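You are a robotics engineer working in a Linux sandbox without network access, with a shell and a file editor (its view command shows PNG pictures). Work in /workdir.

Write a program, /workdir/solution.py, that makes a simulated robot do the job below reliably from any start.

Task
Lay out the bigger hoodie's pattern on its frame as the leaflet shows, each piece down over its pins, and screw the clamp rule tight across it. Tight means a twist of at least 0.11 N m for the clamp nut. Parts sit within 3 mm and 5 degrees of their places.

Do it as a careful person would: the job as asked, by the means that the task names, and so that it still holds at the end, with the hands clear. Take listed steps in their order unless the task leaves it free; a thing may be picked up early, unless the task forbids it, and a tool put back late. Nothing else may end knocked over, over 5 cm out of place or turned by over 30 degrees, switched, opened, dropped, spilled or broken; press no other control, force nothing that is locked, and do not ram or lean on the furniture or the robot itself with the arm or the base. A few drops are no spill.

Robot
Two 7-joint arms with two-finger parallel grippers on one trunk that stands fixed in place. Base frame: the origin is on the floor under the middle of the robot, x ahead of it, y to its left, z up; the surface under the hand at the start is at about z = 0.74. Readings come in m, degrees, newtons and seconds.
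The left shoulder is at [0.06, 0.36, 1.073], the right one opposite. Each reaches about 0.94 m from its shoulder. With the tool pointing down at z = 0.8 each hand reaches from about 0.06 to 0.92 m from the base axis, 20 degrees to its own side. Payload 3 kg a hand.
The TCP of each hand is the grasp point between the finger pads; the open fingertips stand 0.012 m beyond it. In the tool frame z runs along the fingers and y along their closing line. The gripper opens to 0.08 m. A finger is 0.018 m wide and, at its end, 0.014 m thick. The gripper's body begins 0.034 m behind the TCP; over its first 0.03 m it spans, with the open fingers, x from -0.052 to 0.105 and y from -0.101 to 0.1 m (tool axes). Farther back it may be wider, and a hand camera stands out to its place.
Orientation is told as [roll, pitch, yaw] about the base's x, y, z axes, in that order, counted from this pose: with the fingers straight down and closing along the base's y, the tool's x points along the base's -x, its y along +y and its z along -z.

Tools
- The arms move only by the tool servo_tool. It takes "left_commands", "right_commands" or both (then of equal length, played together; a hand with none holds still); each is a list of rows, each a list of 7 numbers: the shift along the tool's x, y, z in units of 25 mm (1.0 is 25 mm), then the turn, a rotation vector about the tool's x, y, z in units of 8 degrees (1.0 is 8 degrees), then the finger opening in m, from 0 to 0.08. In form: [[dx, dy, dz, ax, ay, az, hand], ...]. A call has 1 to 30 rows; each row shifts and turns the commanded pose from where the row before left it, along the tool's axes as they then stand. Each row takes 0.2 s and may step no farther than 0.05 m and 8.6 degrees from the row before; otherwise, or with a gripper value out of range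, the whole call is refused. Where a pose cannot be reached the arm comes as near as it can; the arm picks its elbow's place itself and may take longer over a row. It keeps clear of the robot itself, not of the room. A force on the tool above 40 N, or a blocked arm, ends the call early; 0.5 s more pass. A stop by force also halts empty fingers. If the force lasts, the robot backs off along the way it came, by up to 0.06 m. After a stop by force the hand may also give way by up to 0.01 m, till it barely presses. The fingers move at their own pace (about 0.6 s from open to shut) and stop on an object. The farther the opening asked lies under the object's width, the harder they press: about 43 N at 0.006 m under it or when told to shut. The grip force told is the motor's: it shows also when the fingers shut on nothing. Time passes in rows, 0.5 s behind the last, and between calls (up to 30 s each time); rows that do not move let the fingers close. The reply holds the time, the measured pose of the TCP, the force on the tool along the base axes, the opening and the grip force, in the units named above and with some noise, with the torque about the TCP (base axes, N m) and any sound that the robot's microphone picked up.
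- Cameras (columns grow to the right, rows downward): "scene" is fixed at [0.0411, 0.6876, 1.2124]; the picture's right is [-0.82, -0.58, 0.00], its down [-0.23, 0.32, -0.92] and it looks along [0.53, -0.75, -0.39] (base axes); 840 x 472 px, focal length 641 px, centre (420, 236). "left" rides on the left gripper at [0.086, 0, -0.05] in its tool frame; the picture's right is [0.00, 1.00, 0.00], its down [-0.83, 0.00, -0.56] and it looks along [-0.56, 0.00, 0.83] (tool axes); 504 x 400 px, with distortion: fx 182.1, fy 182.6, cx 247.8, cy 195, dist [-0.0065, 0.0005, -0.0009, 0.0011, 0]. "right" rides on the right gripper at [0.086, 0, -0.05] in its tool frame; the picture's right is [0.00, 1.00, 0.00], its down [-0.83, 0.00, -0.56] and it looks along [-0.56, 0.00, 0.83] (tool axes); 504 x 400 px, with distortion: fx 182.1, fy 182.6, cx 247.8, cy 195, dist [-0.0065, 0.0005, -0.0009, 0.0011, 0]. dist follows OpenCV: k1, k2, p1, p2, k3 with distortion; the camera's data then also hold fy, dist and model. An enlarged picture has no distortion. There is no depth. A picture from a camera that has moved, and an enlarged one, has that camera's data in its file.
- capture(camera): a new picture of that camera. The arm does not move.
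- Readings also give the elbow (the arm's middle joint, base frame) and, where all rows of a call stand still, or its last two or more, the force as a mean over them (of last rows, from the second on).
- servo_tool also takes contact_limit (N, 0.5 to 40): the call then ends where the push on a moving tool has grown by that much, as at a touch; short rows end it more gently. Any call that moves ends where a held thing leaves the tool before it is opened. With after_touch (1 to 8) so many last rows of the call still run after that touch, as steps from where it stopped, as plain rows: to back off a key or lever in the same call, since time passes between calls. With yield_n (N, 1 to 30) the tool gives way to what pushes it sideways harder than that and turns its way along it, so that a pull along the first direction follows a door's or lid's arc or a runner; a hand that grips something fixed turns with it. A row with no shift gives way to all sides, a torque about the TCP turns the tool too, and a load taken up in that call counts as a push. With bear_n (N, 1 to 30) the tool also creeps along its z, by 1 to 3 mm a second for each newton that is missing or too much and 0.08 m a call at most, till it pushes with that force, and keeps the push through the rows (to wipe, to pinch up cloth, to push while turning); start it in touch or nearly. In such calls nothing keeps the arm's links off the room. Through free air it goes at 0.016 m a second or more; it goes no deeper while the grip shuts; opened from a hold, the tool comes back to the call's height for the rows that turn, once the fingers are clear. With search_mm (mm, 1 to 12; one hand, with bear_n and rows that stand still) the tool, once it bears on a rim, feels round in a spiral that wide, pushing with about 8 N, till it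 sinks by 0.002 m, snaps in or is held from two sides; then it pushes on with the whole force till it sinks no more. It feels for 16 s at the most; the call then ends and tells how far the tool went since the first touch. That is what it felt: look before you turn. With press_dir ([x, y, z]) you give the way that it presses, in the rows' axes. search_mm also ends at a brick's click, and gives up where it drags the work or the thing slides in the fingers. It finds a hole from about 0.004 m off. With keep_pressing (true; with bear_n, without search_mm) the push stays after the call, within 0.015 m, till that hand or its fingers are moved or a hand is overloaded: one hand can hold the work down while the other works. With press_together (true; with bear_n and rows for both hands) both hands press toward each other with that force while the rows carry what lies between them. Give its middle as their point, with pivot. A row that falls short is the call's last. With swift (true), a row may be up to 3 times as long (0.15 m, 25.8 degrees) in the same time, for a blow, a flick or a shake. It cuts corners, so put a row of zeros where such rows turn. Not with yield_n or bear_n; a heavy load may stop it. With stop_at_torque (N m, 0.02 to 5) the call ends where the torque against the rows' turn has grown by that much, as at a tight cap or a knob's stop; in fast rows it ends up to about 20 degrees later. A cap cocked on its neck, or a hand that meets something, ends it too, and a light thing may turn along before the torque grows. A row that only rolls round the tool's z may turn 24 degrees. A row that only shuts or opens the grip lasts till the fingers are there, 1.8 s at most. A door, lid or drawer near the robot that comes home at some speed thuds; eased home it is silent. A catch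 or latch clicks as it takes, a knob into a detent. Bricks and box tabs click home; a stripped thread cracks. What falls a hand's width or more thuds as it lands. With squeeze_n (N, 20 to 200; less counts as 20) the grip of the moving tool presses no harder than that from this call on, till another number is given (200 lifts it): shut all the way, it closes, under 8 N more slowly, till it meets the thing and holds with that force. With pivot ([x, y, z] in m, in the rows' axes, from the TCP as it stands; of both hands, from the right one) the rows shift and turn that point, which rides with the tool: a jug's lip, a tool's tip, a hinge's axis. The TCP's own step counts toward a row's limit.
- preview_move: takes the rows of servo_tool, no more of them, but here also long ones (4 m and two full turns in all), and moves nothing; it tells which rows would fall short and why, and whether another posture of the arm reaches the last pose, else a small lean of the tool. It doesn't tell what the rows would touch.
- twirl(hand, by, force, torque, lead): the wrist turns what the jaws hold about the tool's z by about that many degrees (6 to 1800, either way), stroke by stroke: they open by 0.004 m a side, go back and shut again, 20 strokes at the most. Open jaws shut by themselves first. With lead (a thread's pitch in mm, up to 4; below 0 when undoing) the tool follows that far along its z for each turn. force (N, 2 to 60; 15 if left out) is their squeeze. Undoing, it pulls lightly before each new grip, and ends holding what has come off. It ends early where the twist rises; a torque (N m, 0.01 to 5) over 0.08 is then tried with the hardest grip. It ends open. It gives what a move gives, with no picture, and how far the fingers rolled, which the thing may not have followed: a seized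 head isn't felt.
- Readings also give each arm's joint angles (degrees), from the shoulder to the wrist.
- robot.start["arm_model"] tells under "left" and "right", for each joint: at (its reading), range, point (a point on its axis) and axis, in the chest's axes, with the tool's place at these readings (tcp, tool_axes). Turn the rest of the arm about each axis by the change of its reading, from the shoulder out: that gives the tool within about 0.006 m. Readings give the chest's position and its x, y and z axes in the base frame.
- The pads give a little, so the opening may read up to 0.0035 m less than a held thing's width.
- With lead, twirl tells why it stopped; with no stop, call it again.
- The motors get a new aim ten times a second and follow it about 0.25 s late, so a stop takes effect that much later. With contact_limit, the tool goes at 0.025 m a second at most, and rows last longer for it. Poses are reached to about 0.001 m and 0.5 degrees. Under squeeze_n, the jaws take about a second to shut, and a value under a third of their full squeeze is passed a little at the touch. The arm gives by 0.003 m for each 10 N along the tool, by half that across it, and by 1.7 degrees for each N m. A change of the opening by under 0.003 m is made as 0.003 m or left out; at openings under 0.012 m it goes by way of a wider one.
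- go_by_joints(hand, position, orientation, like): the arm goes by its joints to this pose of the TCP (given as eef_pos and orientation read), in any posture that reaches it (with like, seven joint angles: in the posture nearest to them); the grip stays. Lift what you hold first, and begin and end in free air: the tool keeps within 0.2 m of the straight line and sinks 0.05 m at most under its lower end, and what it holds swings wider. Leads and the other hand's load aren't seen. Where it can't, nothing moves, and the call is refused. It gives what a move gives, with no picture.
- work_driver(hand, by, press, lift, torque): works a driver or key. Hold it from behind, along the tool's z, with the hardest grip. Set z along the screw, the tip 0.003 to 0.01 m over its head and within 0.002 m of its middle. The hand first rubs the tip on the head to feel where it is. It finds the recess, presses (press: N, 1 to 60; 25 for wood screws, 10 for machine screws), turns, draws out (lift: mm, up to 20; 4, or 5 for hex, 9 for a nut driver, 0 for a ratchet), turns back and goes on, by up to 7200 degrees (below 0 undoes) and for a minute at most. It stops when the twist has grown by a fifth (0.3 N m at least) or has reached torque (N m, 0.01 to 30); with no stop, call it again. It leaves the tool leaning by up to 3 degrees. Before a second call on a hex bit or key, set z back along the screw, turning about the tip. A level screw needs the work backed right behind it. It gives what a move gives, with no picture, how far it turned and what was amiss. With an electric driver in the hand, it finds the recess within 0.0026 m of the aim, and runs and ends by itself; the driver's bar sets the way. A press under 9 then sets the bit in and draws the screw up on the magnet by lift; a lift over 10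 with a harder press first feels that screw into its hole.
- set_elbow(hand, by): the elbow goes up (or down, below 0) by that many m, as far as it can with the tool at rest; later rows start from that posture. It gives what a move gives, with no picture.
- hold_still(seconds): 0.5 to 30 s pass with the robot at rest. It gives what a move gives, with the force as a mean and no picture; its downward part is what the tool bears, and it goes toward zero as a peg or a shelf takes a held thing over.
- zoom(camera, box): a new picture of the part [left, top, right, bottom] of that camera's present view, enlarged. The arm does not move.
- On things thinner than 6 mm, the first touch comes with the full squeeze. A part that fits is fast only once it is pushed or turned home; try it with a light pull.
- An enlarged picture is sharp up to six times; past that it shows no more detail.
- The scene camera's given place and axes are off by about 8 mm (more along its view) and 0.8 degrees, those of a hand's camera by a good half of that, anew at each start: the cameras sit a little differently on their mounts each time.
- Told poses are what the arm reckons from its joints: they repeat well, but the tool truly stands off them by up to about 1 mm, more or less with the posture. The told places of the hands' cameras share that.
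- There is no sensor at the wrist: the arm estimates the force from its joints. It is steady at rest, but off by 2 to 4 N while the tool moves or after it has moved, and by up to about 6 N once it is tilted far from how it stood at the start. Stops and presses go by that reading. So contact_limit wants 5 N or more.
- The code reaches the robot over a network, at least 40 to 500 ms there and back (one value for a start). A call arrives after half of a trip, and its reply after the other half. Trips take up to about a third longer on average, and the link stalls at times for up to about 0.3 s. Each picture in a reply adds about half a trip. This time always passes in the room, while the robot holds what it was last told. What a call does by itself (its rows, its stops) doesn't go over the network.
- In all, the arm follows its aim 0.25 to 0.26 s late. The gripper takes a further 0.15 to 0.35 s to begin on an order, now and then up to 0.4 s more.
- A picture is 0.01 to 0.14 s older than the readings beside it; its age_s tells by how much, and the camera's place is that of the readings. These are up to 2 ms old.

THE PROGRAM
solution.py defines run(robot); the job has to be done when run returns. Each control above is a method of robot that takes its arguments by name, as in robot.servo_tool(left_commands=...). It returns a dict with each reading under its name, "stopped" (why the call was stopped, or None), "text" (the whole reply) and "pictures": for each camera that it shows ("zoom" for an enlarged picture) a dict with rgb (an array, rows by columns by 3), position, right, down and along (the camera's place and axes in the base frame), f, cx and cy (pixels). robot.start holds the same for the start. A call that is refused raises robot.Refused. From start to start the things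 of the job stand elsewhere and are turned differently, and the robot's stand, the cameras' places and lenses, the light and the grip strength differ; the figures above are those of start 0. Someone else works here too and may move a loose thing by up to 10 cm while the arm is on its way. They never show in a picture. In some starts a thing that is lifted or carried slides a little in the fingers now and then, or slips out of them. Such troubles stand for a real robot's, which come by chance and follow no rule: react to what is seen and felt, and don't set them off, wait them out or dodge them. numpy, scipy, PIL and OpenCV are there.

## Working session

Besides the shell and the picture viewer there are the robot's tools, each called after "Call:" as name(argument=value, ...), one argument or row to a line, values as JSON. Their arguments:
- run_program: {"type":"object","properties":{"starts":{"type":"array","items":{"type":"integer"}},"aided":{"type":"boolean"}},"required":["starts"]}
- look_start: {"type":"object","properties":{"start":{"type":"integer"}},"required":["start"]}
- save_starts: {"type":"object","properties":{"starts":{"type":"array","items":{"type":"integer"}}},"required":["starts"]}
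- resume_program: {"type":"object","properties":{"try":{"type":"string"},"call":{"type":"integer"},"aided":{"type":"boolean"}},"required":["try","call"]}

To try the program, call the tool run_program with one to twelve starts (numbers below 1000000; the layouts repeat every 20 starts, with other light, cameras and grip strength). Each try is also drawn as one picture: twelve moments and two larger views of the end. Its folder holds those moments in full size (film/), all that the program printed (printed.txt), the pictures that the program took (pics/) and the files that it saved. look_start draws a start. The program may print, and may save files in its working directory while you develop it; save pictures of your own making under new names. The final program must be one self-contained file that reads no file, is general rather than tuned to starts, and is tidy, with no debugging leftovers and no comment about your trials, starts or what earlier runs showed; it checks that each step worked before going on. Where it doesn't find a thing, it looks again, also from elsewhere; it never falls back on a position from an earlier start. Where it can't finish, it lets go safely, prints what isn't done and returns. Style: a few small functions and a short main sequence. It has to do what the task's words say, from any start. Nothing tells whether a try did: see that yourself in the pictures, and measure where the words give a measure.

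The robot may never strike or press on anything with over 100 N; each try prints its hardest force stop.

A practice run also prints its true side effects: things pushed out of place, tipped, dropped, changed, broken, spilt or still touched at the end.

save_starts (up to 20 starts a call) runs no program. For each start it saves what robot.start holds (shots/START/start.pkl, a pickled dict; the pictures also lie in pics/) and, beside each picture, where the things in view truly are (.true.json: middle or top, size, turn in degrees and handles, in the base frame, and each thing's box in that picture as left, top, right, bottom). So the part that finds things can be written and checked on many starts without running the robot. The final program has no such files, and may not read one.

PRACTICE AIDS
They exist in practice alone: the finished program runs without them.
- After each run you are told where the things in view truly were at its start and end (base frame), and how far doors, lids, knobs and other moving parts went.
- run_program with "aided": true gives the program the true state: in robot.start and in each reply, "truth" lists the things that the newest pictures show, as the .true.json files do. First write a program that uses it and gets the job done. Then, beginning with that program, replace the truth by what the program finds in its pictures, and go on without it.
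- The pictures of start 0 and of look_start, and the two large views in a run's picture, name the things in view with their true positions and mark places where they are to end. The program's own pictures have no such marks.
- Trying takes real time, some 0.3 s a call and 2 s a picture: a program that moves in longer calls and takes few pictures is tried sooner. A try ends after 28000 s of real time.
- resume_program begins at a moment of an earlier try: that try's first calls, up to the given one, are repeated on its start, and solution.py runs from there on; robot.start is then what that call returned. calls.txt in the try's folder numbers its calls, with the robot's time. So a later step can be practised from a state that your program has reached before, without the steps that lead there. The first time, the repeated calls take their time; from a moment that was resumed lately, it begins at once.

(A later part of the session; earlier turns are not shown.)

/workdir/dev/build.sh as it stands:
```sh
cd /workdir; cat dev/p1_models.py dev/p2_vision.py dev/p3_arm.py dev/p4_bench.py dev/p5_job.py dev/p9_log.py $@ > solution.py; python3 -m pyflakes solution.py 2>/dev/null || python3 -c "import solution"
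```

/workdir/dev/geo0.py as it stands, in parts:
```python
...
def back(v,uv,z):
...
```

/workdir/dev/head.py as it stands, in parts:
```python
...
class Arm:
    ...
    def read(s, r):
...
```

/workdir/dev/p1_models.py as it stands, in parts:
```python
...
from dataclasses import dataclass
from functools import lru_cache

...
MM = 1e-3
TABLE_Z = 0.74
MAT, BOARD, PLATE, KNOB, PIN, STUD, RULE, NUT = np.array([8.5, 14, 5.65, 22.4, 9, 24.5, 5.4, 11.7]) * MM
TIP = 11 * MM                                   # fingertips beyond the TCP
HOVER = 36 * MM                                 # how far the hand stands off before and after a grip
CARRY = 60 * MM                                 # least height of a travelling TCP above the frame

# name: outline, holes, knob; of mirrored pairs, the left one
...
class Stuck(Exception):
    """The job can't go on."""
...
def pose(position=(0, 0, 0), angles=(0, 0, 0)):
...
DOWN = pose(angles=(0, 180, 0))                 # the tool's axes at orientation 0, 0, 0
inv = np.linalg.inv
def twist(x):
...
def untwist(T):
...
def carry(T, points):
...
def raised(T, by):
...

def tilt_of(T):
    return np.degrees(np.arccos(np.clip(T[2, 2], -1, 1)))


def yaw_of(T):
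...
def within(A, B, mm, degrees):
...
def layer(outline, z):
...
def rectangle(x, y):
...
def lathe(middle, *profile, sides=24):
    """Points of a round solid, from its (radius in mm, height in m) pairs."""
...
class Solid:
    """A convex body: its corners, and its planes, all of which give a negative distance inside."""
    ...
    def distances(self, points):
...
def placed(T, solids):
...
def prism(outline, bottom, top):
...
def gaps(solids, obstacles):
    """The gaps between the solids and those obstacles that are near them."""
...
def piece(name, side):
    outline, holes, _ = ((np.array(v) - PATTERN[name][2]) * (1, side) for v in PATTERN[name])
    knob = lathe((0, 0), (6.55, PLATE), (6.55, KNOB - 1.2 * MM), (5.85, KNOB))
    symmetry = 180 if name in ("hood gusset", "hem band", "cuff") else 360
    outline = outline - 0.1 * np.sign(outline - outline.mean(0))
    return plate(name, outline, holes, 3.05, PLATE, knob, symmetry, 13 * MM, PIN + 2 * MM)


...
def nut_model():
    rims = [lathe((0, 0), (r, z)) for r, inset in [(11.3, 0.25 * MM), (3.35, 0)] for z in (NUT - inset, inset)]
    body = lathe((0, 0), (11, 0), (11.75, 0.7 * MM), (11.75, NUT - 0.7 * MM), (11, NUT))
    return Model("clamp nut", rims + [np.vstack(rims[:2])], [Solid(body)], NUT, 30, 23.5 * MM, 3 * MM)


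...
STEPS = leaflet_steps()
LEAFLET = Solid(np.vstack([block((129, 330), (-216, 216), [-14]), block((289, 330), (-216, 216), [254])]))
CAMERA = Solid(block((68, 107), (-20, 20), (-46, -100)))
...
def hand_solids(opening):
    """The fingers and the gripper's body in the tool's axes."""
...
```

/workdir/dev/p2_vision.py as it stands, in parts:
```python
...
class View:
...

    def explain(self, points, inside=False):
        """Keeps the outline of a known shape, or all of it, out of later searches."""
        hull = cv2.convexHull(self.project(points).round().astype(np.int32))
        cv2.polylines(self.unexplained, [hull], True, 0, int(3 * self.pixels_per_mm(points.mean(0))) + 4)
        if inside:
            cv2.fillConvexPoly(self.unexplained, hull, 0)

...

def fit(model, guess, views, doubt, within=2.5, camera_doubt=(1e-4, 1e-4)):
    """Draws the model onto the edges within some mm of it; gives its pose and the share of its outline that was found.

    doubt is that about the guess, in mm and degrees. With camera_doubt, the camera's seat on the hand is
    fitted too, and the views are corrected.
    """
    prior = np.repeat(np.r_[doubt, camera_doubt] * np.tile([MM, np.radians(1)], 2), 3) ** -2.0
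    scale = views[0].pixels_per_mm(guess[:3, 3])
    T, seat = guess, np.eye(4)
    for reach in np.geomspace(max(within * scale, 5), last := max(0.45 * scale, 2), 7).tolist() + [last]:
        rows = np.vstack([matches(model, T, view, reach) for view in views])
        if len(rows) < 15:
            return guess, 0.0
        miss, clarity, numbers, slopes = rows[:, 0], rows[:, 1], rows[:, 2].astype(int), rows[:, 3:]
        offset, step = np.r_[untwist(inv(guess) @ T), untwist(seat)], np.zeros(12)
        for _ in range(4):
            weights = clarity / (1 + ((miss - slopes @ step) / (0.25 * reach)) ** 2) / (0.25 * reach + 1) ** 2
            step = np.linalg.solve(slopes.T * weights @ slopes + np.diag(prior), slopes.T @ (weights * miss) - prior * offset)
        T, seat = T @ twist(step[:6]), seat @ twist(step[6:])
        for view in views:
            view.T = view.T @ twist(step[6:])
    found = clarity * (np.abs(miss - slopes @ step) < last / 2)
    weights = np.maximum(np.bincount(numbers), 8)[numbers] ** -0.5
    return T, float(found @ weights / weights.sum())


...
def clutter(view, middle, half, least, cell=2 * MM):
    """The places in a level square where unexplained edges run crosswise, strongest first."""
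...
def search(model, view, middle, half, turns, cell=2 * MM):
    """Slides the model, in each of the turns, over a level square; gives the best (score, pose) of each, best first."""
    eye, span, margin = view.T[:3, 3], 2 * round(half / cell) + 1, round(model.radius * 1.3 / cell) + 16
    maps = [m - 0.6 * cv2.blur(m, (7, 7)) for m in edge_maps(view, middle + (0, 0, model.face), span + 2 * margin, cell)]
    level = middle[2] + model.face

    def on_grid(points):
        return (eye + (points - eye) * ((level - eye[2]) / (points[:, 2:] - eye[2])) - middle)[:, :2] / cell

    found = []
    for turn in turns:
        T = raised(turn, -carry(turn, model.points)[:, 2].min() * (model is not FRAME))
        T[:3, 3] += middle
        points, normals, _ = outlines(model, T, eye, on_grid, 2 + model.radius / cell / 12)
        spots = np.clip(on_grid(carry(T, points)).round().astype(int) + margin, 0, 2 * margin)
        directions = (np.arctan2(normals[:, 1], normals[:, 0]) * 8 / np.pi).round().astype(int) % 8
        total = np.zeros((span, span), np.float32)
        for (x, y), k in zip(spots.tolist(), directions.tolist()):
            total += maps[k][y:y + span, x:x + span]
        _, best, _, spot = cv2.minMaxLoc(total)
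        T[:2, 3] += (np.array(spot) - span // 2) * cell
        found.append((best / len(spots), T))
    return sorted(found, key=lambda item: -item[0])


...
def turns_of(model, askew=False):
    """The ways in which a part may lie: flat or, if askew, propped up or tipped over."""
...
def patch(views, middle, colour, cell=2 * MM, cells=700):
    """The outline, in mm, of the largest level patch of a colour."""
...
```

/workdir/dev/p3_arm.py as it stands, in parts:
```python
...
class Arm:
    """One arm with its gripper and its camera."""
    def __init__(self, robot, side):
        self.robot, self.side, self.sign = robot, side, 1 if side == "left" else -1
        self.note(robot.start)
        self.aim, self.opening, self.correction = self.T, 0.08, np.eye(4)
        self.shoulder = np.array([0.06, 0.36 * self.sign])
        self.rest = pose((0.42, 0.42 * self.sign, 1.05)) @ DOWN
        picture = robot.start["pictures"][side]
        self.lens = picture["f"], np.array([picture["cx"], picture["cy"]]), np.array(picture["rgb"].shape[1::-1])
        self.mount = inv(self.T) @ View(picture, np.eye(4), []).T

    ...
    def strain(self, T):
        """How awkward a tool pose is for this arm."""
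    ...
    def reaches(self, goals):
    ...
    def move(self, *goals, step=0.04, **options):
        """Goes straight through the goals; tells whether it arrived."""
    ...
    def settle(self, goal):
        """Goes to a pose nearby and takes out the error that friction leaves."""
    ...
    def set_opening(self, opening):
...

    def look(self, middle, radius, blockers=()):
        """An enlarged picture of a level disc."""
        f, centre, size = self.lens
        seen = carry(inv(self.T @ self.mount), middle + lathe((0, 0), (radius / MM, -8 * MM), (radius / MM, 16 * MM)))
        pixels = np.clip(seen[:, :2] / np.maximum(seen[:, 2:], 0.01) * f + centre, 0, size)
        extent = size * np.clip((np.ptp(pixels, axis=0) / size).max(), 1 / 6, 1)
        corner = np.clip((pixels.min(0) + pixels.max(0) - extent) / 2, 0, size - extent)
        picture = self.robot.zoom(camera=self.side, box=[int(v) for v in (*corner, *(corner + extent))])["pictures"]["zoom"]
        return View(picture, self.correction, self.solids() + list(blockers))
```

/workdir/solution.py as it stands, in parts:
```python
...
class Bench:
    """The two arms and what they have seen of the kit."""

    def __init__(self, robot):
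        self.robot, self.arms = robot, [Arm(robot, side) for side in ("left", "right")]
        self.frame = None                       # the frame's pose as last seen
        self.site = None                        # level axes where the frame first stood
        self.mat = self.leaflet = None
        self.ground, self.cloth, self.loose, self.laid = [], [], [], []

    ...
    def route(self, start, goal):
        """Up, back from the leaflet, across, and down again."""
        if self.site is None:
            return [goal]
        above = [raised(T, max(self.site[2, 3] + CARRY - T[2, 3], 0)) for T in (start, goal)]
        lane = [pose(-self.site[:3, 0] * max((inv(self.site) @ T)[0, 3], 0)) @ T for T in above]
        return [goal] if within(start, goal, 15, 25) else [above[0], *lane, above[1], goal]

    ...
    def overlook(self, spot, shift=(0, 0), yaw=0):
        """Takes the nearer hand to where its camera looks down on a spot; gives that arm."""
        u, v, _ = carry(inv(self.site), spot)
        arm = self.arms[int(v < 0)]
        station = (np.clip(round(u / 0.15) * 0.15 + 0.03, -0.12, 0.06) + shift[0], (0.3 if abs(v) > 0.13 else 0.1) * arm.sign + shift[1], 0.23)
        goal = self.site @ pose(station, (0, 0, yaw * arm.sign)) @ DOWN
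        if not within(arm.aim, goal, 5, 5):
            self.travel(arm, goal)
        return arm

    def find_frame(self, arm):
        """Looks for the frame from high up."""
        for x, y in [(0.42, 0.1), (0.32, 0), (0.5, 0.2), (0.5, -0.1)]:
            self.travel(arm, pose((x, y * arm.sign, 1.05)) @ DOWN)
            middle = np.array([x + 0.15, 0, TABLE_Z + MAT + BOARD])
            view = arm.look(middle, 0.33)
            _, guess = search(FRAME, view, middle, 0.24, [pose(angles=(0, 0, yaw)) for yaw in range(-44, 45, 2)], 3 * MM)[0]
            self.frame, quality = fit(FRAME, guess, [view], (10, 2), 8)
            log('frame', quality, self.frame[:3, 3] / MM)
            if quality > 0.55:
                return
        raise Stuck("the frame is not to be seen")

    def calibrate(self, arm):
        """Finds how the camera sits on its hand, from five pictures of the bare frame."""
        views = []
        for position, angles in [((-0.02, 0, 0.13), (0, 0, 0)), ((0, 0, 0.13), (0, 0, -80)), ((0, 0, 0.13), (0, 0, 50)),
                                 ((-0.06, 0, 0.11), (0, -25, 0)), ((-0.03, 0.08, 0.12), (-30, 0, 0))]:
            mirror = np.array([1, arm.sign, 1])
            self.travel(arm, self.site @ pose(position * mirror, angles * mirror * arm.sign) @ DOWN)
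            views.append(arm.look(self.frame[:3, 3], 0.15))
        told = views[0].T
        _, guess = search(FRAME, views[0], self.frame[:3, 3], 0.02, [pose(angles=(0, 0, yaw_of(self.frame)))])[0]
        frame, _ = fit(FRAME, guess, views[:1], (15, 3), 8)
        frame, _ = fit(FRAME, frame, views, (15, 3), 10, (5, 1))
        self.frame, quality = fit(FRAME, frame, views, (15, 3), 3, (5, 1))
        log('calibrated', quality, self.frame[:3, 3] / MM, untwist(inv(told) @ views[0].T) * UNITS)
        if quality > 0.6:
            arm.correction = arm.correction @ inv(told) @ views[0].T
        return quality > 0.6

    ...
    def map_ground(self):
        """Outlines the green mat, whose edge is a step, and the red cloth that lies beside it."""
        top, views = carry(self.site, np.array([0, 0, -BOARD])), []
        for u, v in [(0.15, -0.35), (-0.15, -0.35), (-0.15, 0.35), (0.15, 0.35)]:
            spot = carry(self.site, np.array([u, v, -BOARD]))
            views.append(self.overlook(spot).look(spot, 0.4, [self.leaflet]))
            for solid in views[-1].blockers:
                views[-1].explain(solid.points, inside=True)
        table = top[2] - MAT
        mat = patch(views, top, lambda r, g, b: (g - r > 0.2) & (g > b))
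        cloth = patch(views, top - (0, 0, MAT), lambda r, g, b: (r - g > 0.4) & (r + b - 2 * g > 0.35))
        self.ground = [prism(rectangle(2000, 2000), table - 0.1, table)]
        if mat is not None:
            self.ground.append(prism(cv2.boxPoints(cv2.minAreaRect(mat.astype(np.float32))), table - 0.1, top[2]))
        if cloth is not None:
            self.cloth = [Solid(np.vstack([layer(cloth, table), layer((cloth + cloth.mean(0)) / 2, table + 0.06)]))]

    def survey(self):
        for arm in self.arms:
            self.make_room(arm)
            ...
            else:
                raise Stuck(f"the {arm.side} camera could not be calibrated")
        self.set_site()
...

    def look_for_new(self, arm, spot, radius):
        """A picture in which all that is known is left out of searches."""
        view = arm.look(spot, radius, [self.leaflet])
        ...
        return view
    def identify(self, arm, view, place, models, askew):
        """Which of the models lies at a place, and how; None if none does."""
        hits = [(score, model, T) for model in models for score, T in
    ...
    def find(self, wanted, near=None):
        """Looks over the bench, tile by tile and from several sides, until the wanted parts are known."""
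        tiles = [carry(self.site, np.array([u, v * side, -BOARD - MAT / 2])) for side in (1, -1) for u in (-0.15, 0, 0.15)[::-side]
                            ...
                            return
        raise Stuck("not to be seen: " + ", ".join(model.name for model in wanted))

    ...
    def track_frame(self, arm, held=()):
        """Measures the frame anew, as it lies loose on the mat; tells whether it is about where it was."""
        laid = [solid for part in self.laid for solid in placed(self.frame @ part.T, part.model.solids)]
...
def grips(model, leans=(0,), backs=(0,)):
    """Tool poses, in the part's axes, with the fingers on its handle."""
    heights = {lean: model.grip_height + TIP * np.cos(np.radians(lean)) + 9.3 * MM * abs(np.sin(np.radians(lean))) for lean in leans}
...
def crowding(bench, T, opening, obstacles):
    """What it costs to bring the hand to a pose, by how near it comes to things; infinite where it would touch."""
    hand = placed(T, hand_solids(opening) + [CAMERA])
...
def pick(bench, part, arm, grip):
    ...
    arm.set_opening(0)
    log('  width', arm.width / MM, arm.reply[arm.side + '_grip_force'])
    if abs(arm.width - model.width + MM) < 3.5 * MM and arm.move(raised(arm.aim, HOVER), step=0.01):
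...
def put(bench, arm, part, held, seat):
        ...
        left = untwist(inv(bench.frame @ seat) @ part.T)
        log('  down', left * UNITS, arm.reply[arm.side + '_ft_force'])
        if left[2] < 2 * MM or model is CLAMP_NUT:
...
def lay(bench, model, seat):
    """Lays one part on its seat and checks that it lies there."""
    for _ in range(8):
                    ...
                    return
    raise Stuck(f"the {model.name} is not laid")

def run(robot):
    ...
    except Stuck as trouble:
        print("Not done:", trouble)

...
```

View /workdir/tmp/a.png

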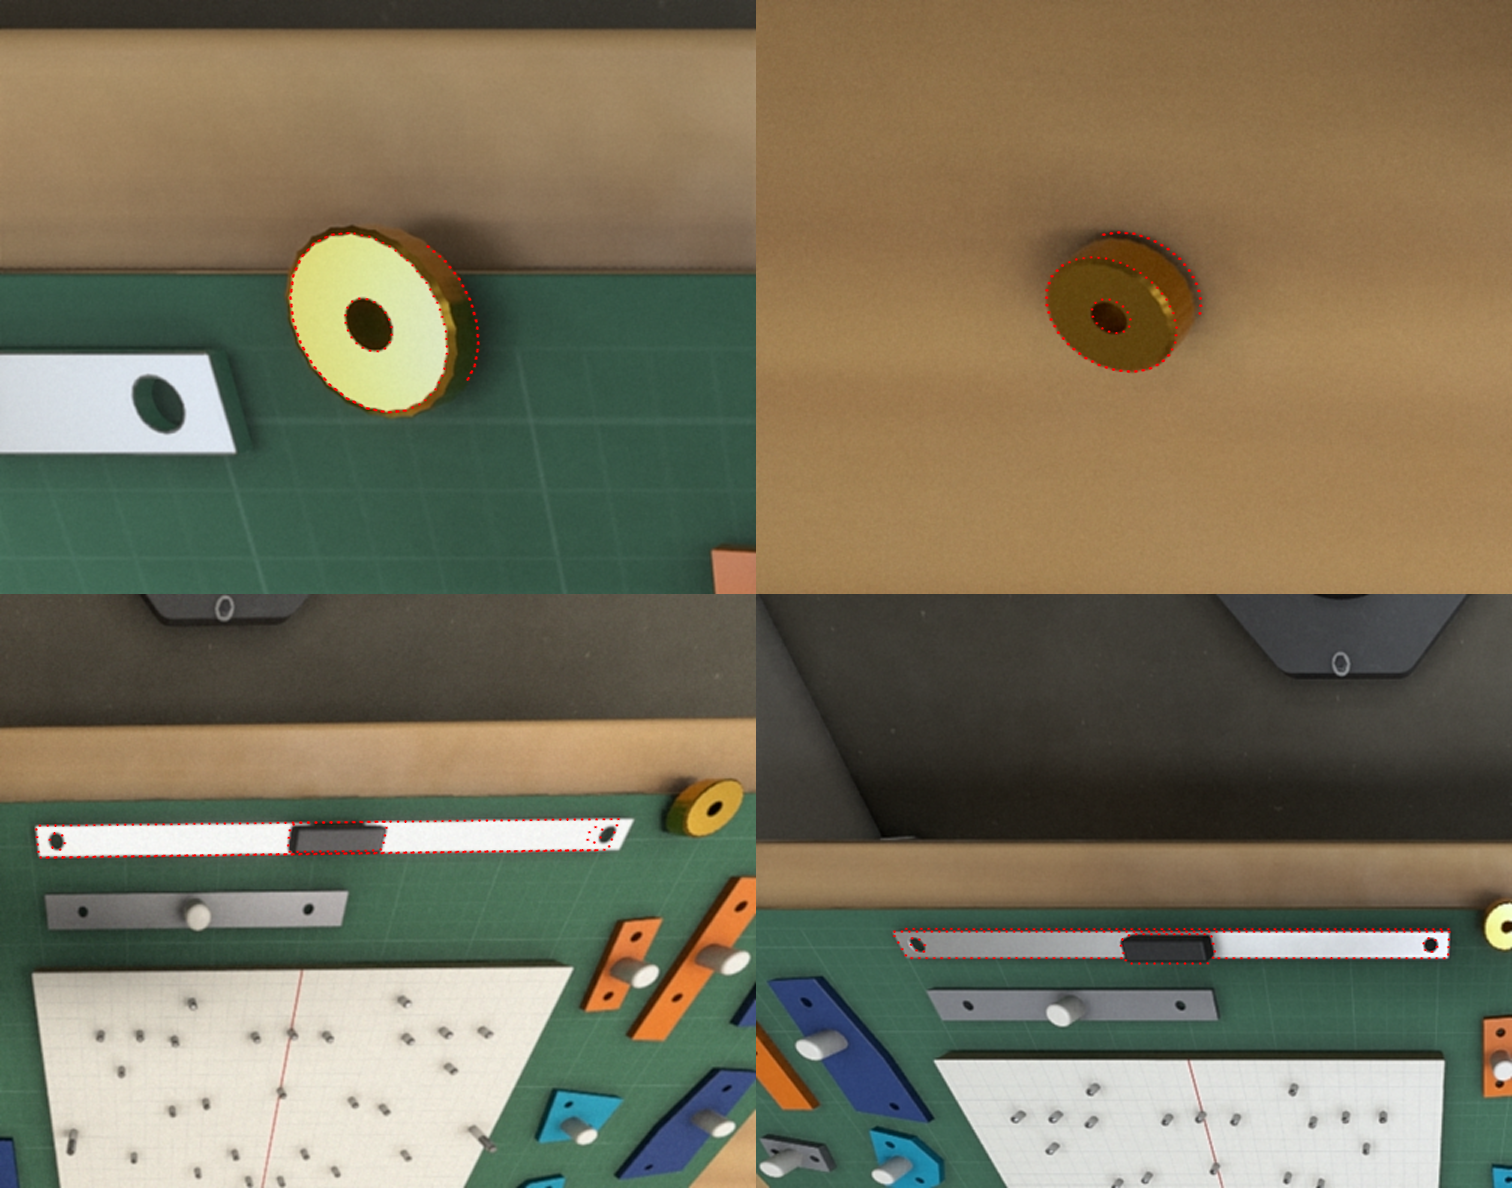

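```bash
cd /workdir; cp dev/p4_bench.py dev/p4_v1.py; cp dev/p5_job.py dev/p5_v1.py; python3 - <<'E'
s=open('dev/p1_models.py').read()
s=s.replace("CARRY = 60 * MM                                 # least height of a travelling TCP above the frame\n","")
s=s.replace("13 * MM, PIN + 2 * MM)","13 * MM, PIN + 2.5 * MM)")
s=s.replace('''def tilt_of(T):''','''def lowest(T, points):
    return carry(T, points)[:, 2].min()


def tilt_of(T):''')
s=s.replace("""    rims = [lathe((0, 0), (r, z)) for r, inset in [(11.3, 0.25 * MM), (3.35, 0)] for z in (NUT - inset, inset)]
""","""    rims = [lathe((0, 0), (r, z)) for r, inset in [(11.3, 0.25 * MM), (3.35, 0)] for z in (NUT - inset, inset)]
""")
open('dev/p1_models.py','w').write(s)
s=open('dev/p2_vision.py').read()
s=s.replace("T = raised(turn, -carry(turn, model.points)[:, 2].min() * (model is not FRAME))","T = raised(turn, -lowest(turn, model.points) * (model is not FRAME))")
s=s.replace('''    def explain(self,''','''    def slid(self, T, by):
        """A pose raised along the line of sight."""
        ray = T[:3, 3] - self.T[:3, 3]
        return pose(ray * by / ray[2]) @ T

    def explain(self,''')
s=s.replace("def fit(model, guess, views, doubt, within=2.5,","def fit(model, guess, views, doubt, reach_mm=2.5,").replace("max(within * scale, 5)","max(reach_mm * scale, 5)")
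open('dev/p2_vision.py','w').write(s)
s=open('dev/p3_arm.py').read()
s=s.replace('''        self.shoulder =''','''        self.load, self.held = None, None       # the part in the fingers, and its pose in the tool's axes
        self.shoulder =''')
s=s.replace('''    def look(self''','''    def points(self):
        """The corners of the hand and its load, in the tool's axes."""
        load = [carry(self.held, self.load.model.points)] if self.load else []
        return np.vstack([solid.points for solid in hand_solids(self.opening) + [CAMERA]] + load)

    def look(self''')
open('dev/p3_arm.py','w').write(s)
E
cat > dev/p4_bench.py <<'E'


# ---------------------------------------------------------------- knowing where things are

@dataclass(eq=False)
class Part:
    model: Model
    T: np.ndarray                               # in the base frame; once laid, in the frame's axes

    def solids(self):
        return placed(self.T, self.model.solids)

    def explain(self, view):
        for shape in self.model.shapes:
            view.explain(carry(self.T, shape))


class Bench:
    """The two arms and what they have seen of the kit."""

    def __init__(self, robot):
        self.robot, self.arms = robot, [Arm(robot, side) for side in ("left", "right")]
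        self.frame = None                       # the frame's pose as last seen
        self.site = None                        # level axes where the frame first stood
        self.leaflet = None
        self.ground, self.cloth, self.loose, self.laid = [], [], [], []

    def on_frame(self):
        return [Part(part.model, self.frame @ part.T) for part in self.laid]

    def parts(self, but=None):
        return [Part(FRAME, self.frame)] + self.on_frame() + [part for part in self.loose if part is not but]

    def solids(self, but=None):
        return [solid for part in self.parts(but) for solid in part.solids()] + [self.leaflet]

    def obstacles(self, but=None):
        return self.solids(but) + placed(self.frame, POSTS) + self.ground

    def floor(self, point):
        """The height of the mat or the table below a point."""
        below = np.r_[point[:2], self.ground[0].points[:, 2].max() - MM]
        return max(solid.points[:, 2].max() for solid in self.ground if solid.distances(below).max() < 0)

    def route(self, arm, goal):
        """Up, back from the leaflet, across, and down again."""
        if self.site is None or within(arm.aim, goal, 15, 25):
            return [goal]
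        top = max([self.frame[2, 3] + STUD] + [carry(part.T, part.model.points)[:, 2].max() for part in self.parts(arm.load)])
        above = [raised(T, max(top + 14 * MM - lowest(T, arm.points()), 0)) for T in (arm.aim, goal)]
        lane = [pose(-self.site[:3, 0] * max((inv(self.site) @ T)[0, 3], 0)) @ T for T in above]
        return [above[0], *lane, above[1], goal]

    def park(self, arm):
        if not within(arm.aim, arm.rest, 20, 10):
            arm.move(*self.route(arm, arm.rest))

    def make_room(self, arm):
        self.park(self.arms[arm is self.arms[0]])

    def travel(self, arm, goal):
        self.make_room(arm)
        return within(arm.aim, goal, 0.1, 0.1) or arm.move(*self.route(arm, goal))

    def overlook(self, spot, shift=(0, 0), yaw=0):
        """Takes the nearer hand to where its camera looks down on a spot; gives that arm."""
        u, v, _ = carry(inv(self.site), spot)
        arm = self.arms[int(v < 0)]
        station = np.clip(round(u / 0.15) * 0.15 + 0.03, -0.12, 0.06), (0.3 if abs(v) > 0.13 else 0.1) * arm.sign
        self.travel(arm, self.site @ pose((*np.add(station, shift), 0.23), (0, 0, yaw * arm.sign)) @ DOWN)
        return arm

    def peer(self, arm, view, spot, radius):
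        """A closer picture of a spot, from the other side than an earlier one."""
        u, v, z = carry(inv(self.site), spot)
        side = 1 if carry(inv(self.site), view.T[:3, 3])[1] < v else -1
        self.travel(arm, self.site @ pose((min(u + 0.02, 0.13), v + 0.06 * side, z + 0.13)) @ DOWN)
        return arm.look(spot, radius, [self.leaflet])

    def track_frame(self, arm, held=(), reach_mm=3):
        """Measures the frame anew, as it lies loose on the mat; tells whether it is about where it was."""
        view = arm.look(self.frame[:3, 3], 0.16, [solid for part in self.on_frame() for solid in part.solids()] + list(held))
        T, quality = fit(FRAME, self.frame, [view], (reach_mm, 1.5), reach_mm)
        log('  frame', quality, untwist(inv(self.frame) @ T) * UNITS)
        self.frame = T if quality > 0.55 else self.frame
        return quality > 0.55

    def find_frame(self, arm):
        """Looks for the frame from high up."""
        for x, y in [(0.42, 0.1), (0.32, 0), (0.5, 0.2), (0.5, -0.1)]:
            self.travel(arm, pose((x, y * arm.sign, 1.05)) @ DOWN)
            middle = np.array([x + 0.15, 0, TABLE_Z + MAT + BOARD])
            turns = [pose(angles=(0, 0, yaw)) for yaw in range(-44, 45, 2)]
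            _, self.frame = search(FRAME, arm.look(middle, 0.33), middle, 0.24, turns, 3 * MM)[0]
            if self.track_frame(arm, reach_mm=8):
                return
        raise Stuck("the frame is not to be seen")

    def calibrate(self, arm):
        """Finds how the camera sits on its hand, from five pictures of the bare frame."""
        views = []
        for position, angles in [((-0.02, 0, 0.13), (0, 0, 0)), ((0, 0, 0.13), (0, 0, -80)), ((0, 0, 0.13), (0, 0, 50)),
                                 ((-0.06, 0, 0.11), (0, -25, 0)), ((-0.03, 0.08, 0.12), (-30, 0, 0))]:
            mirror = np.array([1, arm.sign, 1])
            self.travel(arm, self.site @ pose(position * mirror, angles * mirror * arm.sign) @ DOWN)
            views.append(arm.look(self.frame[:3, 3], 0.15))
        told = views[0].T
        _, guess = search(FRAME, views[0], self.frame[:3, 3], 0.02, [pose(angles=(0, 0, yaw_of(self.frame)))])[0]
        frame, _ = fit(FRAME, guess, views[:1], (15, 3), 8)
        frame, _ = fit(FRAME, frame, views, (15, 3), 10, (5, 1))
        self.frame, quality = fit(FRAME, frame, views, (15, 3), 3, (5, 1))
        log('calibrated', quality, self.frame[:3, 3] / MM, untwist(inv(told) @ views[0].T) * UNITS)
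        if quality > 0.6:
            arm.correction = arm.correction @ inv(told) @ views[0].T
        return quality > 0.6

    def set_site(self):
        self.site = pose(self.frame[:3, 3], (0, 0, yaw_of(self.frame)))
        self.leaflet, = placed(self.site, [LEAFLET])

    def map_ground(self):
        """Outlines the green mat, whose edge is a step, and the red cloth that lies beside it."""
        top, views = carry(self.site, np.array([0, 0, -BOARD])), []
        for u, v in [(0.15, -0.35), (-0.15, -0.35), (-0.15, 0.35), (0.15, 0.35)]:
            spot = carry(self.site, np.array([u, v, -BOARD]))
            views.append(self.overlook(spot).look(spot, 0.4, [self.leaflet]))
            for solid in views[-1].blockers:
                views[-1].explain(solid.points, inside=True)
        table = top[2] - MAT
        mat = patch(views, top, lambda r, g, b: (g - r > 0.2) & (g > b))
        cloth = patch(views, top - (0, 0, MAT), lambda r, g, b: (r - g > 0.4) & (r + b - 2 * g > 0.35))
        self.ground = [prism(rectangle(2000, 2000), table - 0.1, table)]
        if mat is not None:
            self.ground.append(prism(cv2.boxPoints(cv2.minAreaRect(mat.astype(np.float32))), table - 0.1, top[2]))
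        if cloth is not None:
            self.cloth = [Solid(np.vstack([layer(cloth, table), layer((cloth + cloth.mean(0)) / 2, table + 0.06)]))]
        log('ground', [carry(inv(self.site), s.points).min(0) / MM for s in self.ground[1:] + self.cloth], [carry(inv(self.site), s.points).max(0) / MM for s in self.ground[1:] + self.cloth])

    def survey(self):
        for arm in self.arms:
            for _ in range(3):
                self.find_frame(arm)
                self.set_site()
                if self.calibrate(arm):
                    break
            else:
                raise Stuck(f"the {arm.side} camera could not be calibrated")
        self.set_site()
        self.map_ground()
        self.find([model for model, _ in STEPS])

    def look_for_new(self, arm, spot, radius):
        """A picture in which all that is known is left out of searches."""
        view = arm.look(spot, radius, [self.leaflet])
        for solid in view.blockers + self.cloth:
            view.explain(solid.points, inside=True)
        for part in self.parts():
            part.explain(view)
        return view

    def identify(self, arm, view, place, models, askew):
        """Which of the models lies at a place, and how; None if none does."""
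        on_pins = view.slid(pose(place), self.frame[2, 3] + PIN - place[2])[:3, 3]
        if (np.abs(carry(inv(self.frame), on_pins)) < FRAME.points.max(0) + (0, 0, PIN + MM)).all():
            place = on_pins
        hits = [(score, model, T) for model in models for score, T in
                search(model, view, place, min(model.radius * 0.9 + 0.01, 0.09), turns_of(model, askew))[:6 if askew else 1]]
        fits = [(*fit(model, T, [view], (8, 15), 4), model) for score, model, T in sorted(hits, key=lambda hit: -hit[0])[:6] if score > 0.33]
        T, quality, model = max(fits, key=lambda item: item[1], default=(None, 0, None))
        if quality < 0.55:
            log('  junk', carry(inv(self.site), place) / MM, quality)
            return None
        guesses = [view.slid(T, place[2] - lowest(T, model.points) + rise * MM) for rise in (-12, -4, 4, 12, 20)]
        views = [self.peer(arm, view, guesses[1][:3, 3], model.radius + 0.02), view]
        T, sure = max((fit(model, guess, views, (8, 15), 4) for guess in guesses), key=lambda item: item[1])
        part = Part(model, T @ pose((0, 0, NUT), (180, 0, 0)) if model is CLAMP_NUT and T[2, 2] < 0 else T)
        gap = gaps(part.solids(), self.solids() + self.ground).min()
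        log('  seen', model.name, quality, sure, (inv(self.site) @ T)[:3, 3] / MM, tilt_of(T), gap / MM)
        return part if sure > 0.68 and gap > -5 * MM else None

    def find(self, wanted, near=None):
        """Looks over the bench, tile by tile and from several sides, until the wanted parts are known."""
        tiles = [carry(self.site, np.array([u, v * side, -BOARD - MAT / 2])) for side in (1, -1) for u in (-0.15, 0, 0.15)[::-side]
                 for v in (0.06, 0.2, 0.34, 0.48)]
        if near is not None:
            tiles = [np.r_[near[:2], tiles[0][2]]] + sorted(tiles, key=lambda tile: np.linalg.norm(tile - near))
        for least, shift, yaw in [(0.14, (0, 0), 0), (0.13, (-0.04, 0.03), 0), (0.09, (0, -0.04), -35), (0.06, (-0.05, 0), 35)]:
            for tile in tiles:
                view = self.look_for_new(self.overlook(tile, shift, yaw), tile, 0.125)
                junk = []
                while places := [p for p in clutter(view, tile, 0.085, least) if all(np.linalg.norm(p - q) > 0.02 for q in junk)]:
                    arm = self.arms[int(carry(inv(self.site), tile)[1] < 0)]
                    part = self.identify(arm, view, places[0], set(wanted), False)
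                    if not part and (any(shift) or len(wanted) == 1):
                        closer = self.look_for_new(self.overlook(tile, shift, yaw), places[0], 0.09)
                        part = self.identify(arm, closer, places[0], set(wanted), True)
                    if not part:
                        junk.append(places[0])
                        continue
                    self.loose.append(part)
                    part.explain(view)
                    wanted.remove(part.model)
                    if not wanted:
                        return
        raise Stuck("not to be seen: " + ", ".join(model.name for model in wanted))

    def find_again(self, part, around=0.0):
        """Forgets where a part and those around it were, and looks for them anew."""
        near = [other for other in self.loose if np.linalg.norm((other.T - part.T)[:2, 3]) <= around]
        self.loose = [other for other in self.loose if other not in near]
        self.find([other.model for other in near], part.T[:3, 3])

    def track(self, arm, part, earlier=None):
        """Measures a part that should be about where it was; gives the picture, or None if it is not there."""
        model, view = part.model, arm.look(part.T[:3, 3], part.model.radius + 0.025, self.solids(but=part))
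        turn = pose(-part.T[:3, 3]) @ part.T
        _, guess = search(model, view, np.r_[part.T[:2, 3], lowest(part.T, model.points)], 0.012,
                          [pose(angles=(0, 0, yaw)) @ turn for yaw in range(-6, 7, 2)])[0]
        T, quality = max((fit(model, start, [view], (4, 6)) for start in (part.T, guess)), key=lambda item: item[1])
        log('  track', quality, untwist(inv(part.T) @ T) * UNITS)
        if earlier:
            T, quality = fit(model, part.T, [view, earlier], (4, 6))
            log('  both ', quality, untwist(inv(part.T) @ T) * UNITS)
        if quality < 0.65:
            return None
        part.T = T @ pose(angles=(0, 0, yaw_of(inv(T) @ part.T))) if model is CLAMP_NUT else T
        return view
E
cat > dev/p5_job.py <<'E'


# ---------------------------------------------------------------- choosing grips

def grips(model, leans=(0,)):
    """Tool poses, in the part's axes, with the fingers on its handle."""
    return [pose((0, 0, model.grip_height + 6 * MM), (0, lean, yaw)) @ pose((0, 0, TIP - 6 * MM)) @ DOWN
            for lean in leans for yaw in range(0, 360, 180 if model is CLAMP_RULE else 10)]


def backed(T, by):
    return T @ pose((0, 0, -by))


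def seatings(model, seat):
    return [seat @ pose(angles=(0, 0, yaw)) for yaw in range(0, 360, model.symmetry)]


def crowding(bench, T, opening, obstacles):
    """What it costs to bring the hand to a pose, by how near it comes to things; infinite where it would touch."""
    hand = placed(T, hand_solids(opening) + [CAMERA])
    near = gaps(hand, obstacles)
    soft = np.clip(1 - gaps(hand, bench.cloth) / 0.01, 0, None).sum() if bench.cloth else 0
    return np.inf if near.min() < MM else ((MM / near) ** 2).sum() + soft / 4


def first_reachable(bench, plans):
    """Of (cost, arm, tool poses, ...) the cheapest that the arm can follow, without its cost and poses."""
    for cost, arm, poses, *rest in sorted((plan for plan in plans if plan[0] < 10), key=lambda plan: plan[0])[:25]:
        bench.make_room(arm)
        if arm.reaches([goal for T in poses for goal in (backed(T, HOVER), T, backed(T, HOVER))]):
            log('  plan', cost, arm.side, [arm.angles(T) for T in poses])
            return arm, *rest
    return None


def free_grips(bench, part, leans, failed):
    """(cost, arm, grip) of the ways to take a part; those like the ones that failed cost more."""
    around = bench.obstacles(but=part) + part.solids()[:-1]
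    for grip in grips(part.model, leans):
        T = part.T @ grip
        if tilt_of(T @ DOWN) < 65 and (cost := crowding(bench, T, part.model.width + 9 * MM, around)) < 10:
            for arm in bench.arms:
                yield cost + arm.strain(T) + sum(arm is a and within(T, pose_, 15, 25) for a, pose_ in failed), arm, grip


def plan_grip(bench, part, seat, failed):
    """The arm, grip and seating with which a part can be laid; failing that, without a seating, a grip to move it with."""
    model, others = part.model, bench.obstacles(but=part)
    plans = [(cost + crowding(bench, goal, model.width + 6 * MM, others) + arm.strain(goal), arm, [part.T @ grip, goal], grip, T)
             for cost, arm, grip in free_grips(bench, part, [0], failed)
             for T in seatings(model, seat) for goal in [bench.frame @ T @ grip]]
    return first_reachable(bench, plans) or first_reachable(bench, [
        (cost + (tilt_of(grip @ DOWN) / 50) ** 2, arm, [part.T @ grip], grip, None)
        for cost, arm, grip in free_grips(bench, part, range(-75, 76, 15), failed)])


# ---------------------------------------------------------------- handling the parts

def pick(bench, arm, part, grip):
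    """Takes a part by its handle and lifts it; tells whether it is in the fingers."""
    model, expected = part.model, part.T
    arm.opening = model.width + 9 * MM
    if not (bench.travel(arm, backed(part.T @ grip, 1.5 * HOVER)) and (view := bench.track(arm, part)) and within(part.T, expected, 8, 8)):
        return False
    arm.move(backed(part.T @ grip, HOVER / 2))
    if not (bench.track(arm, part, view) and arm.move(part.T @ grip, step=3 * MM, contact_limit=10)):
        return False
    expected = part.T
    if not (bench.track(arm, part, view) and within(part.T, expected, 2.5, 8)):
        return False
    arm.settle(part.T @ grip)
    arm.load, arm.held = part, inv(arm.T) @ part.T
    arm.set_opening(0)
    log('  width', arm.width / MM, arm.reply[arm.side + '_grip_force'])
    return holds(arm) and arm.move(raised(arm.aim, HOVER), step=0.01) and measure_load(arm)


def holds(arm):
    return arm.load is not None and abs(arm.width - arm.load.model.width + MM) < 3.5 * MM


def measure_load(arm):
    """Measures how the part sits in the fingers; tells whether it is still there."""
    part, guess = arm.load, arm.T @ arm.held
    view = arm.look(guess[:3, 3], part.model.radius + 0.01)
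    T, quality = fit(part.model, guess, [view], (2, 5))
    log('  held', quality, untwist(inv(guess) @ T) * UNITS, (inv(arm.T) @ T)[:3, 3] / MM)
    if quality > 0.55:
        part.T, arm.held = T, inv(arm.T) @ T
    return quality > 0.55 and holds(arm)


def let_go(arm):
    """Opens the fingers a little and draws the hand back."""
    if arm.load:
        arm.load.T = arm.T @ arm.held
        arm.set_opening(arm.load.model.width + 6 * MM)
    arm.load = None
    arm.move(backed(arm.aim, HOVER), step=0.015)


def align(bench, arm, target, tolerance):
    """Brings the held part to a pose in the frame's axes, watching both; tells whether it is there."""
    part = arm.load
    for _ in range(4):
        arm.settle(bench.frame @ target @ inv(arm.held))
        if not (measure_load(arm) and bench.track_frame(arm, part.solids())):
            return False
        miss = np.abs(carry(inv(bench.frame) @ part.T, part.model.points) - carry(target, part.model.points)).max(0)
        log('  miss', miss / MM)
        if miss[:2].max() < tolerance:
            return True
    return miss[:2].max() < 2 * tolerance


def put(bench, arm, seat):
    """Carries the held part to its seat and lowers it over its pins or studs; tells whether it went down."""
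    height = (STUD if seat[2, 3] else PIN) - seat[2, 3] + 3 * MM
    if not (bench.travel(arm, bench.frame @ raised(seat, HOVER) @ inv(arm.held)) and align(bench, arm, raised(seat, HOVER), 4 * MM)):
        return False
    for _ in range(3):
        if not align(bench, arm, raised(seat, height), 0.7 * MM):
            return False
        if arm.load.model is CLAMP_NUT:
            checkpoint(bench, 'nut')
            raise SystemExit
        above = arm.aim
        arm.move(raised(above, -height), step=1.5 * MM, contact_limit=9)
        left = untwist(inv(bench.frame @ seat) @ arm.T @ arm.held)
        log('  down', left * UNITS, arm.reply[arm.side + '_ft_force'])
        if left[2] < 2 * MM:
            return True
        arm.move(above, step=5 * MM)
    return False


def set_aside(bench, arm):
    """Lowers the held part onto a free spot, as upright as the hand can hold it."""
    part, obstacles = arm.load, bench.obstacles(but=arm.load)
    things = bench.solids(but=part) + bench.cloth
    righting = Rotation.align_vectors([[0, 0, 1]], [(DOWN @ arm.held)[:3, 2]])[0].as_rotvec()
    spots = carry(bench.site, np.array([(u, v, -BOARD) for u in np.arange(-0.17, 0.07, 0.02) for v in np.arange(-0.42, 0.43, 0.02)]))
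    room = np.min([solid.distances(spots + (0, 0, 3 * MM)).max(1) for solid in things], axis=0)
    plans = []
    for spot in spots[np.argsort(-np.minimum(room, 0.07) + np.linalg.norm(spots - arm.T[:3, 3], axis=1) / 20)[:40]]:
        for share, yaw in product((1, 0.85, 0.7, 0.55), range(-135, 136, 45)):
            T = pose(spot, (0, 0, yaw)) @ twist(np.r_[0, 0, 0, righting * share]) @ DOWN @ pose(-arm.held[:3, 3]) @ arm.held
            floors = [bench.floor(point) for point in carry(T, part.model.shapes[1] * 1.3)]
            T = raised(T, max(floors) - lowest(T, part.model.points))
            goal = T @ inv(arm.held)
            cost = crowding(bench, goal, part.model.width + 6 * MM, obstacles) + arm.strain(goal) + tilt_of(T) / 15 + np.ptp(floors) / (4 * MM)
            if gaps(placed(T, part.model.solids), things).min() > 4 * MM:
                plans.append((cost, arm, [goal], goal))
    plan = first_reachable(bench, plans)
    if plan and bench.travel(arm, raised(plan[1], 8 * MM)):
        arm.move(raised(plan[1], -MM), step=1.5 * MM, contact_limit=7)


def lay(bench, model, seat):
    """Lays one part on its seat and checks that it lies there."""
    failed = []
    for attempt in range(10):
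        part = min((part for part in bench.loose if part.model is model), key=lambda part: np.linalg.norm((inv(bench.frame @ seat) @ part.T)[:3, 3]))
        log(model.name, arm_time(bench))
        plan = plan_grip(bench, part, seat, failed)
        if plan is None:
            bench.find_again(part, 0.1)
            continue
        arm, grip, seating = plan
        failed.append((arm, part.T @ grip))
        down = pick(bench, arm, part, grip) and seating is not None and put(bench, arm, seating)
        if not down and holds(arm):
            set_aside(bench, arm)
        let_go(arm)
        seen = bench.track(arm, part)
        if not (down and bench.track_frame(arm, part.solids())) and not bench.track_frame(bench.overlook(bench.frame[:3, 3])):
            bench.find_frame(arm)
        if down: log('  lies', untwist(inv(bench.frame @ seating) @ part.T) * UNITS)
        if seen and down and within(part.T, bench.frame @ seating, 2, 2.5):
            bench.loose.remove(part)
            bench.laid.append(Part(model, seating))
            return
        if not seen or attempt > 1:
            bench.find_again(part, 0.1 * (attempt > 1))
    raise Stuck(f"the {model.name} is not laid")


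def run(robot):
    bench = Bench(robot)
    try:
        bench.survey()
        for model, seat in STEPS:
            checkpoint(bench, len(bench.laid))
            lay(bench, model, seat)
    except Stuck as trouble:
        print("Not done:", trouble)
E
sed -i 's/^from functools import lru_cache/from functools import lru_cache\nfrom itertools import product/' dev/p1_models.py
cat > dev/p9_log.py <<'E'


import pickle
UNITS = np.repeat([1000, 180 / np.pi], 3)
KINDS = [FRAME] + list(dict.fromkeys(m for m, _ in STEPS))
RECORD, COUNT, CALLS, STATES = [], [0], [0], {}
def arm_time(bench): return max(a.reply['time_s'] for a in bench.arms)
def log(*items):
    def show(v):
        if isinstance(v, (float, np.floating)): return f'{v:.2f}'
        if isinstance(v, np.ndarray): return '[' + ' '.join(f'{x:.1f}' for x in v.ravel()) + ']'
        if isinstance(v, list): return '(' + ' '.join(show(x) for x in v) + ')'
        return str(v)[:110]
    with open('log.txt', 'a') as f: f.write(f'{COUNT[0] - 1} ' + ' '.join(show(v) for v in items) + '\n')
def checkpoint(bench, name):
    parts = lambda ps: [(KINDS.index(p.model), p.T) for p in ps]
    STATES[CALLS[0]] = dict(frame=bench.frame, site=bench.site, ground=[s.points for s in bench.ground], cloth=[s.points for s in bench.cloth], loose=parts(bench.loose), laid=parts(bench.laid),
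        arms=[dict(aim=a.aim, opening=a.opening, correction=a.correction, lens=a.lens, mount=a.mount, held=a.held, load=bench.loose.index(a.load) if a.load else None) for a in bench.arms])
    log('CHECKPOINT', name, 'call', CALLS[0])
def restore(robot, S):
    bench = Bench.__new__(Bench); bench.robot = robot; bench.frame = S['site']; bench.set_site(); bench.frame = S['frame']
    bench.ground, bench.cloth = ([Solid(p) for p in S[k]] for k in ('ground', 'cloth'))
    bench.loose, bench.laid = ([Part(KINDS[k], T) for k, T in S[key]] for key in ('loose', 'laid'))
    robot.start.setdefault('pictures', {})
    for side in ('left', 'right'):
        robot.start['pictures'][side] = dict(rgb=np.zeros((400, 504, 3), np.uint8), f=182, cx=250, cy=200, position=[0, 0, 0], right=[1, 0, 0], down=[0, 1, 0], along=[0, 0, 1])
    fresh = robot.hold_still(seconds=0.5)
    robot.start.update({k: v for k, v in fresh.items() if k != 'pictures'})
    bench.arms = [Arm(robot, side) for side in ('left', 'right')]
    for a, d in zip(bench.arms, S['arms']):
        a.__dict__.update(d); a.load = None if d['load'] is None else bench.loose[d['load']]
    return bench
class Counting:
    def __init__(self, robot): self.r = robot; self.start = robot.start; self.Refused = robot.Refused
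    def __getattr__(self, name):
        f = getattr(self.r, name)
        def g(*a, **k):
            CALLS[0] += name != 'preview_move'
            return f(*a, **k)
        return g
_look, _fit, _run = Arm.look, fit, run
def look_(self, *a, **k):
    v = _look(self, *a, **k); v.number = COUNT[0]; COUNT[0] += 1
    v.extra = dict(tool=self.T, width=self.width, side=self.side, joints=self.reply[self.side + '_joint angles'], time=self.reply['time_s'], call=CALLS[0],
        blockers=[b.points.astype(np.float32) for b in v.blockers])
    return v
Arm.look = look_
def fit(model, guess, views, *a, **k):
    T, q = _fit(model, guess, views, *a, **k)
    for v in views:
        RECORD.append(dict(n=v.number, camT=v.T, f=v.f, middle=v.middle, kind=KINDS.index(model), guess=guess, T=T, q=q, args=a, ns=[w.number for w in views], **v.extra))
    return T, q
def run(robot, main=None):
    try: (main or _run)(Counting(robot))
    except SystemExit: pass
    finally:
        pickle.dump(RECORD, open('fits.pkl', 'wb')); pickle.dump(STATES, open('states.pkl', 'wb'))
E
cat > dev/resume.sh <<'E'
# usage: resume.sh RUN CALL dev/x_file.py   (x_file defines go(bench))
cd /workdir; python3 - "$@" > tmp/state.py <<'P'
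import sys,glob,pickle,base64
S=pickle.load(open(sorted(glob.glob(f'runs/{sys.argv[1]}*'))[0]+'/states.pkl','rb'))[int(sys.argv[2])]
print("import base64\nSTATE=pickle.loads(base64.b64decode(%r))\n_run2=run\ndef run(robot):\n    CALLS[0]=%d\n    _run2(robot, lambda r: go(restore(r, STATE)))"%(base64.b64encode(pickle.dumps(S)),int(sys.argv[2])))
P
sh dev/build.sh $3 tmp/state.py
E
sh dev/build.sh; grep -c . runs/013_start0/calls.txt; cut -d' ' -f4 runs/013_start0/calls.txt | sort | uniq -c
```

```text
159
      3 preview_move
     70 servo_tool
     86 zoom
```

```bash
cd /workdir; sed -i "s/CALLS\[0\] += name != 'preview_move'/CALLS[0] += 1/" dev/p9_log.py; sh dev/build.sh
```

```text
(no output)
```

Call:
run_program(
  starts=[0],
)

```text
start 0: the program ran to its end; ended at 1475 s after 1308 calls; force stops 0; side effects: pattern nut is still touched; picture: runs/014_start0/film.png
truly, at the start (base frame, m): front piece middle [0.5, 0.265, 0.76], turned -86.0 degrees; front piece middle [0.68, -0.255, 0.76], turned -93.0 degrees; yoke piece middle [0.71, -0.34, 0.76], turned -78.0 degrees; yoke piece middle [0.62, 0.175, 0.76], turned -98.0 degrees; side panel middle [0.51, 0.195, 0.76], turned -93.0 degrees; side panel middle [0.464, -0.39, 0.76], turned 142.0 degrees; sleeve piece middle [0.51, -0.255, 0.76], turned -87.0 degrees; sleeve piece middle [0.63, 0.265, 0.76], turned -94.0 degrees; cuff piece middle [0.581, 0.367, 0.751], turned -159.0 degrees; cuff piece middle [0.585, -0.34, 0.76], turned -104.0 degrees; hood half middle [0.705, 0.185, 0.76], turned -75.0 degrees; hood half middle [0.595, -0.265, 0.76], turned -110.0 degrees; centre strip middle [0.5, -0.312, 0.76], turned -90.0 degrees; neck insert middle [0.647, -0.34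, 0.76], turned -65.0 degrees; hood gusset middle [0.51, 0.15, 0.76], turned -85.0 degrees; hem band middle [0.476, -0.102, 0.76], turned -90.0 degrees
truly, at the end (base frame, m): front piece middle [0.582, -0.076, 0.774], turned -90.0 degrees; front piece middle [0.582, -0.004, 0.774], turned -90.0 degrees; yoke piece middle [0.652, -0.076, 0.774], turned -90.0 degrees; yoke piece middle [0.652, -0.005, 0.774], turned -90.0 degrees; side panel middle [0.582, 0.032, 0.774], turned -90.0 degrees; side panel middle [0.582, -0.111, 0.774], turned -90.0 degrees; sleeve piece middle [0.606, -0.145, 0.774], turned -90.0 degrees; sleeve piece middle [0.606, 0.064, 0.774], turned -90.0 degrees; cuff piece middle [0.545, 0.065, 0.774], turned 90.0 degrees; cuff piece middle [0.545, -0.145, 0.774], turned -90.0 degrees; hood half middle [0.701, -0.071, 0.774], turned -90.0 degrees; hood half middle [0.7, -0.009, 0.774], turned -90.0 degrees; centre strip middle [0.582, -0.04, 0.774], turned -90.0 degrees; neck insert middle [0.651, -0.04, 0.774], turned -89.0 degrees; hood gusset middle [0.7, -0.04, 0.774], turned -90.0 degrees; hem band middle [0.525, -0.04, 0.774], turned -90.0 degrees
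```

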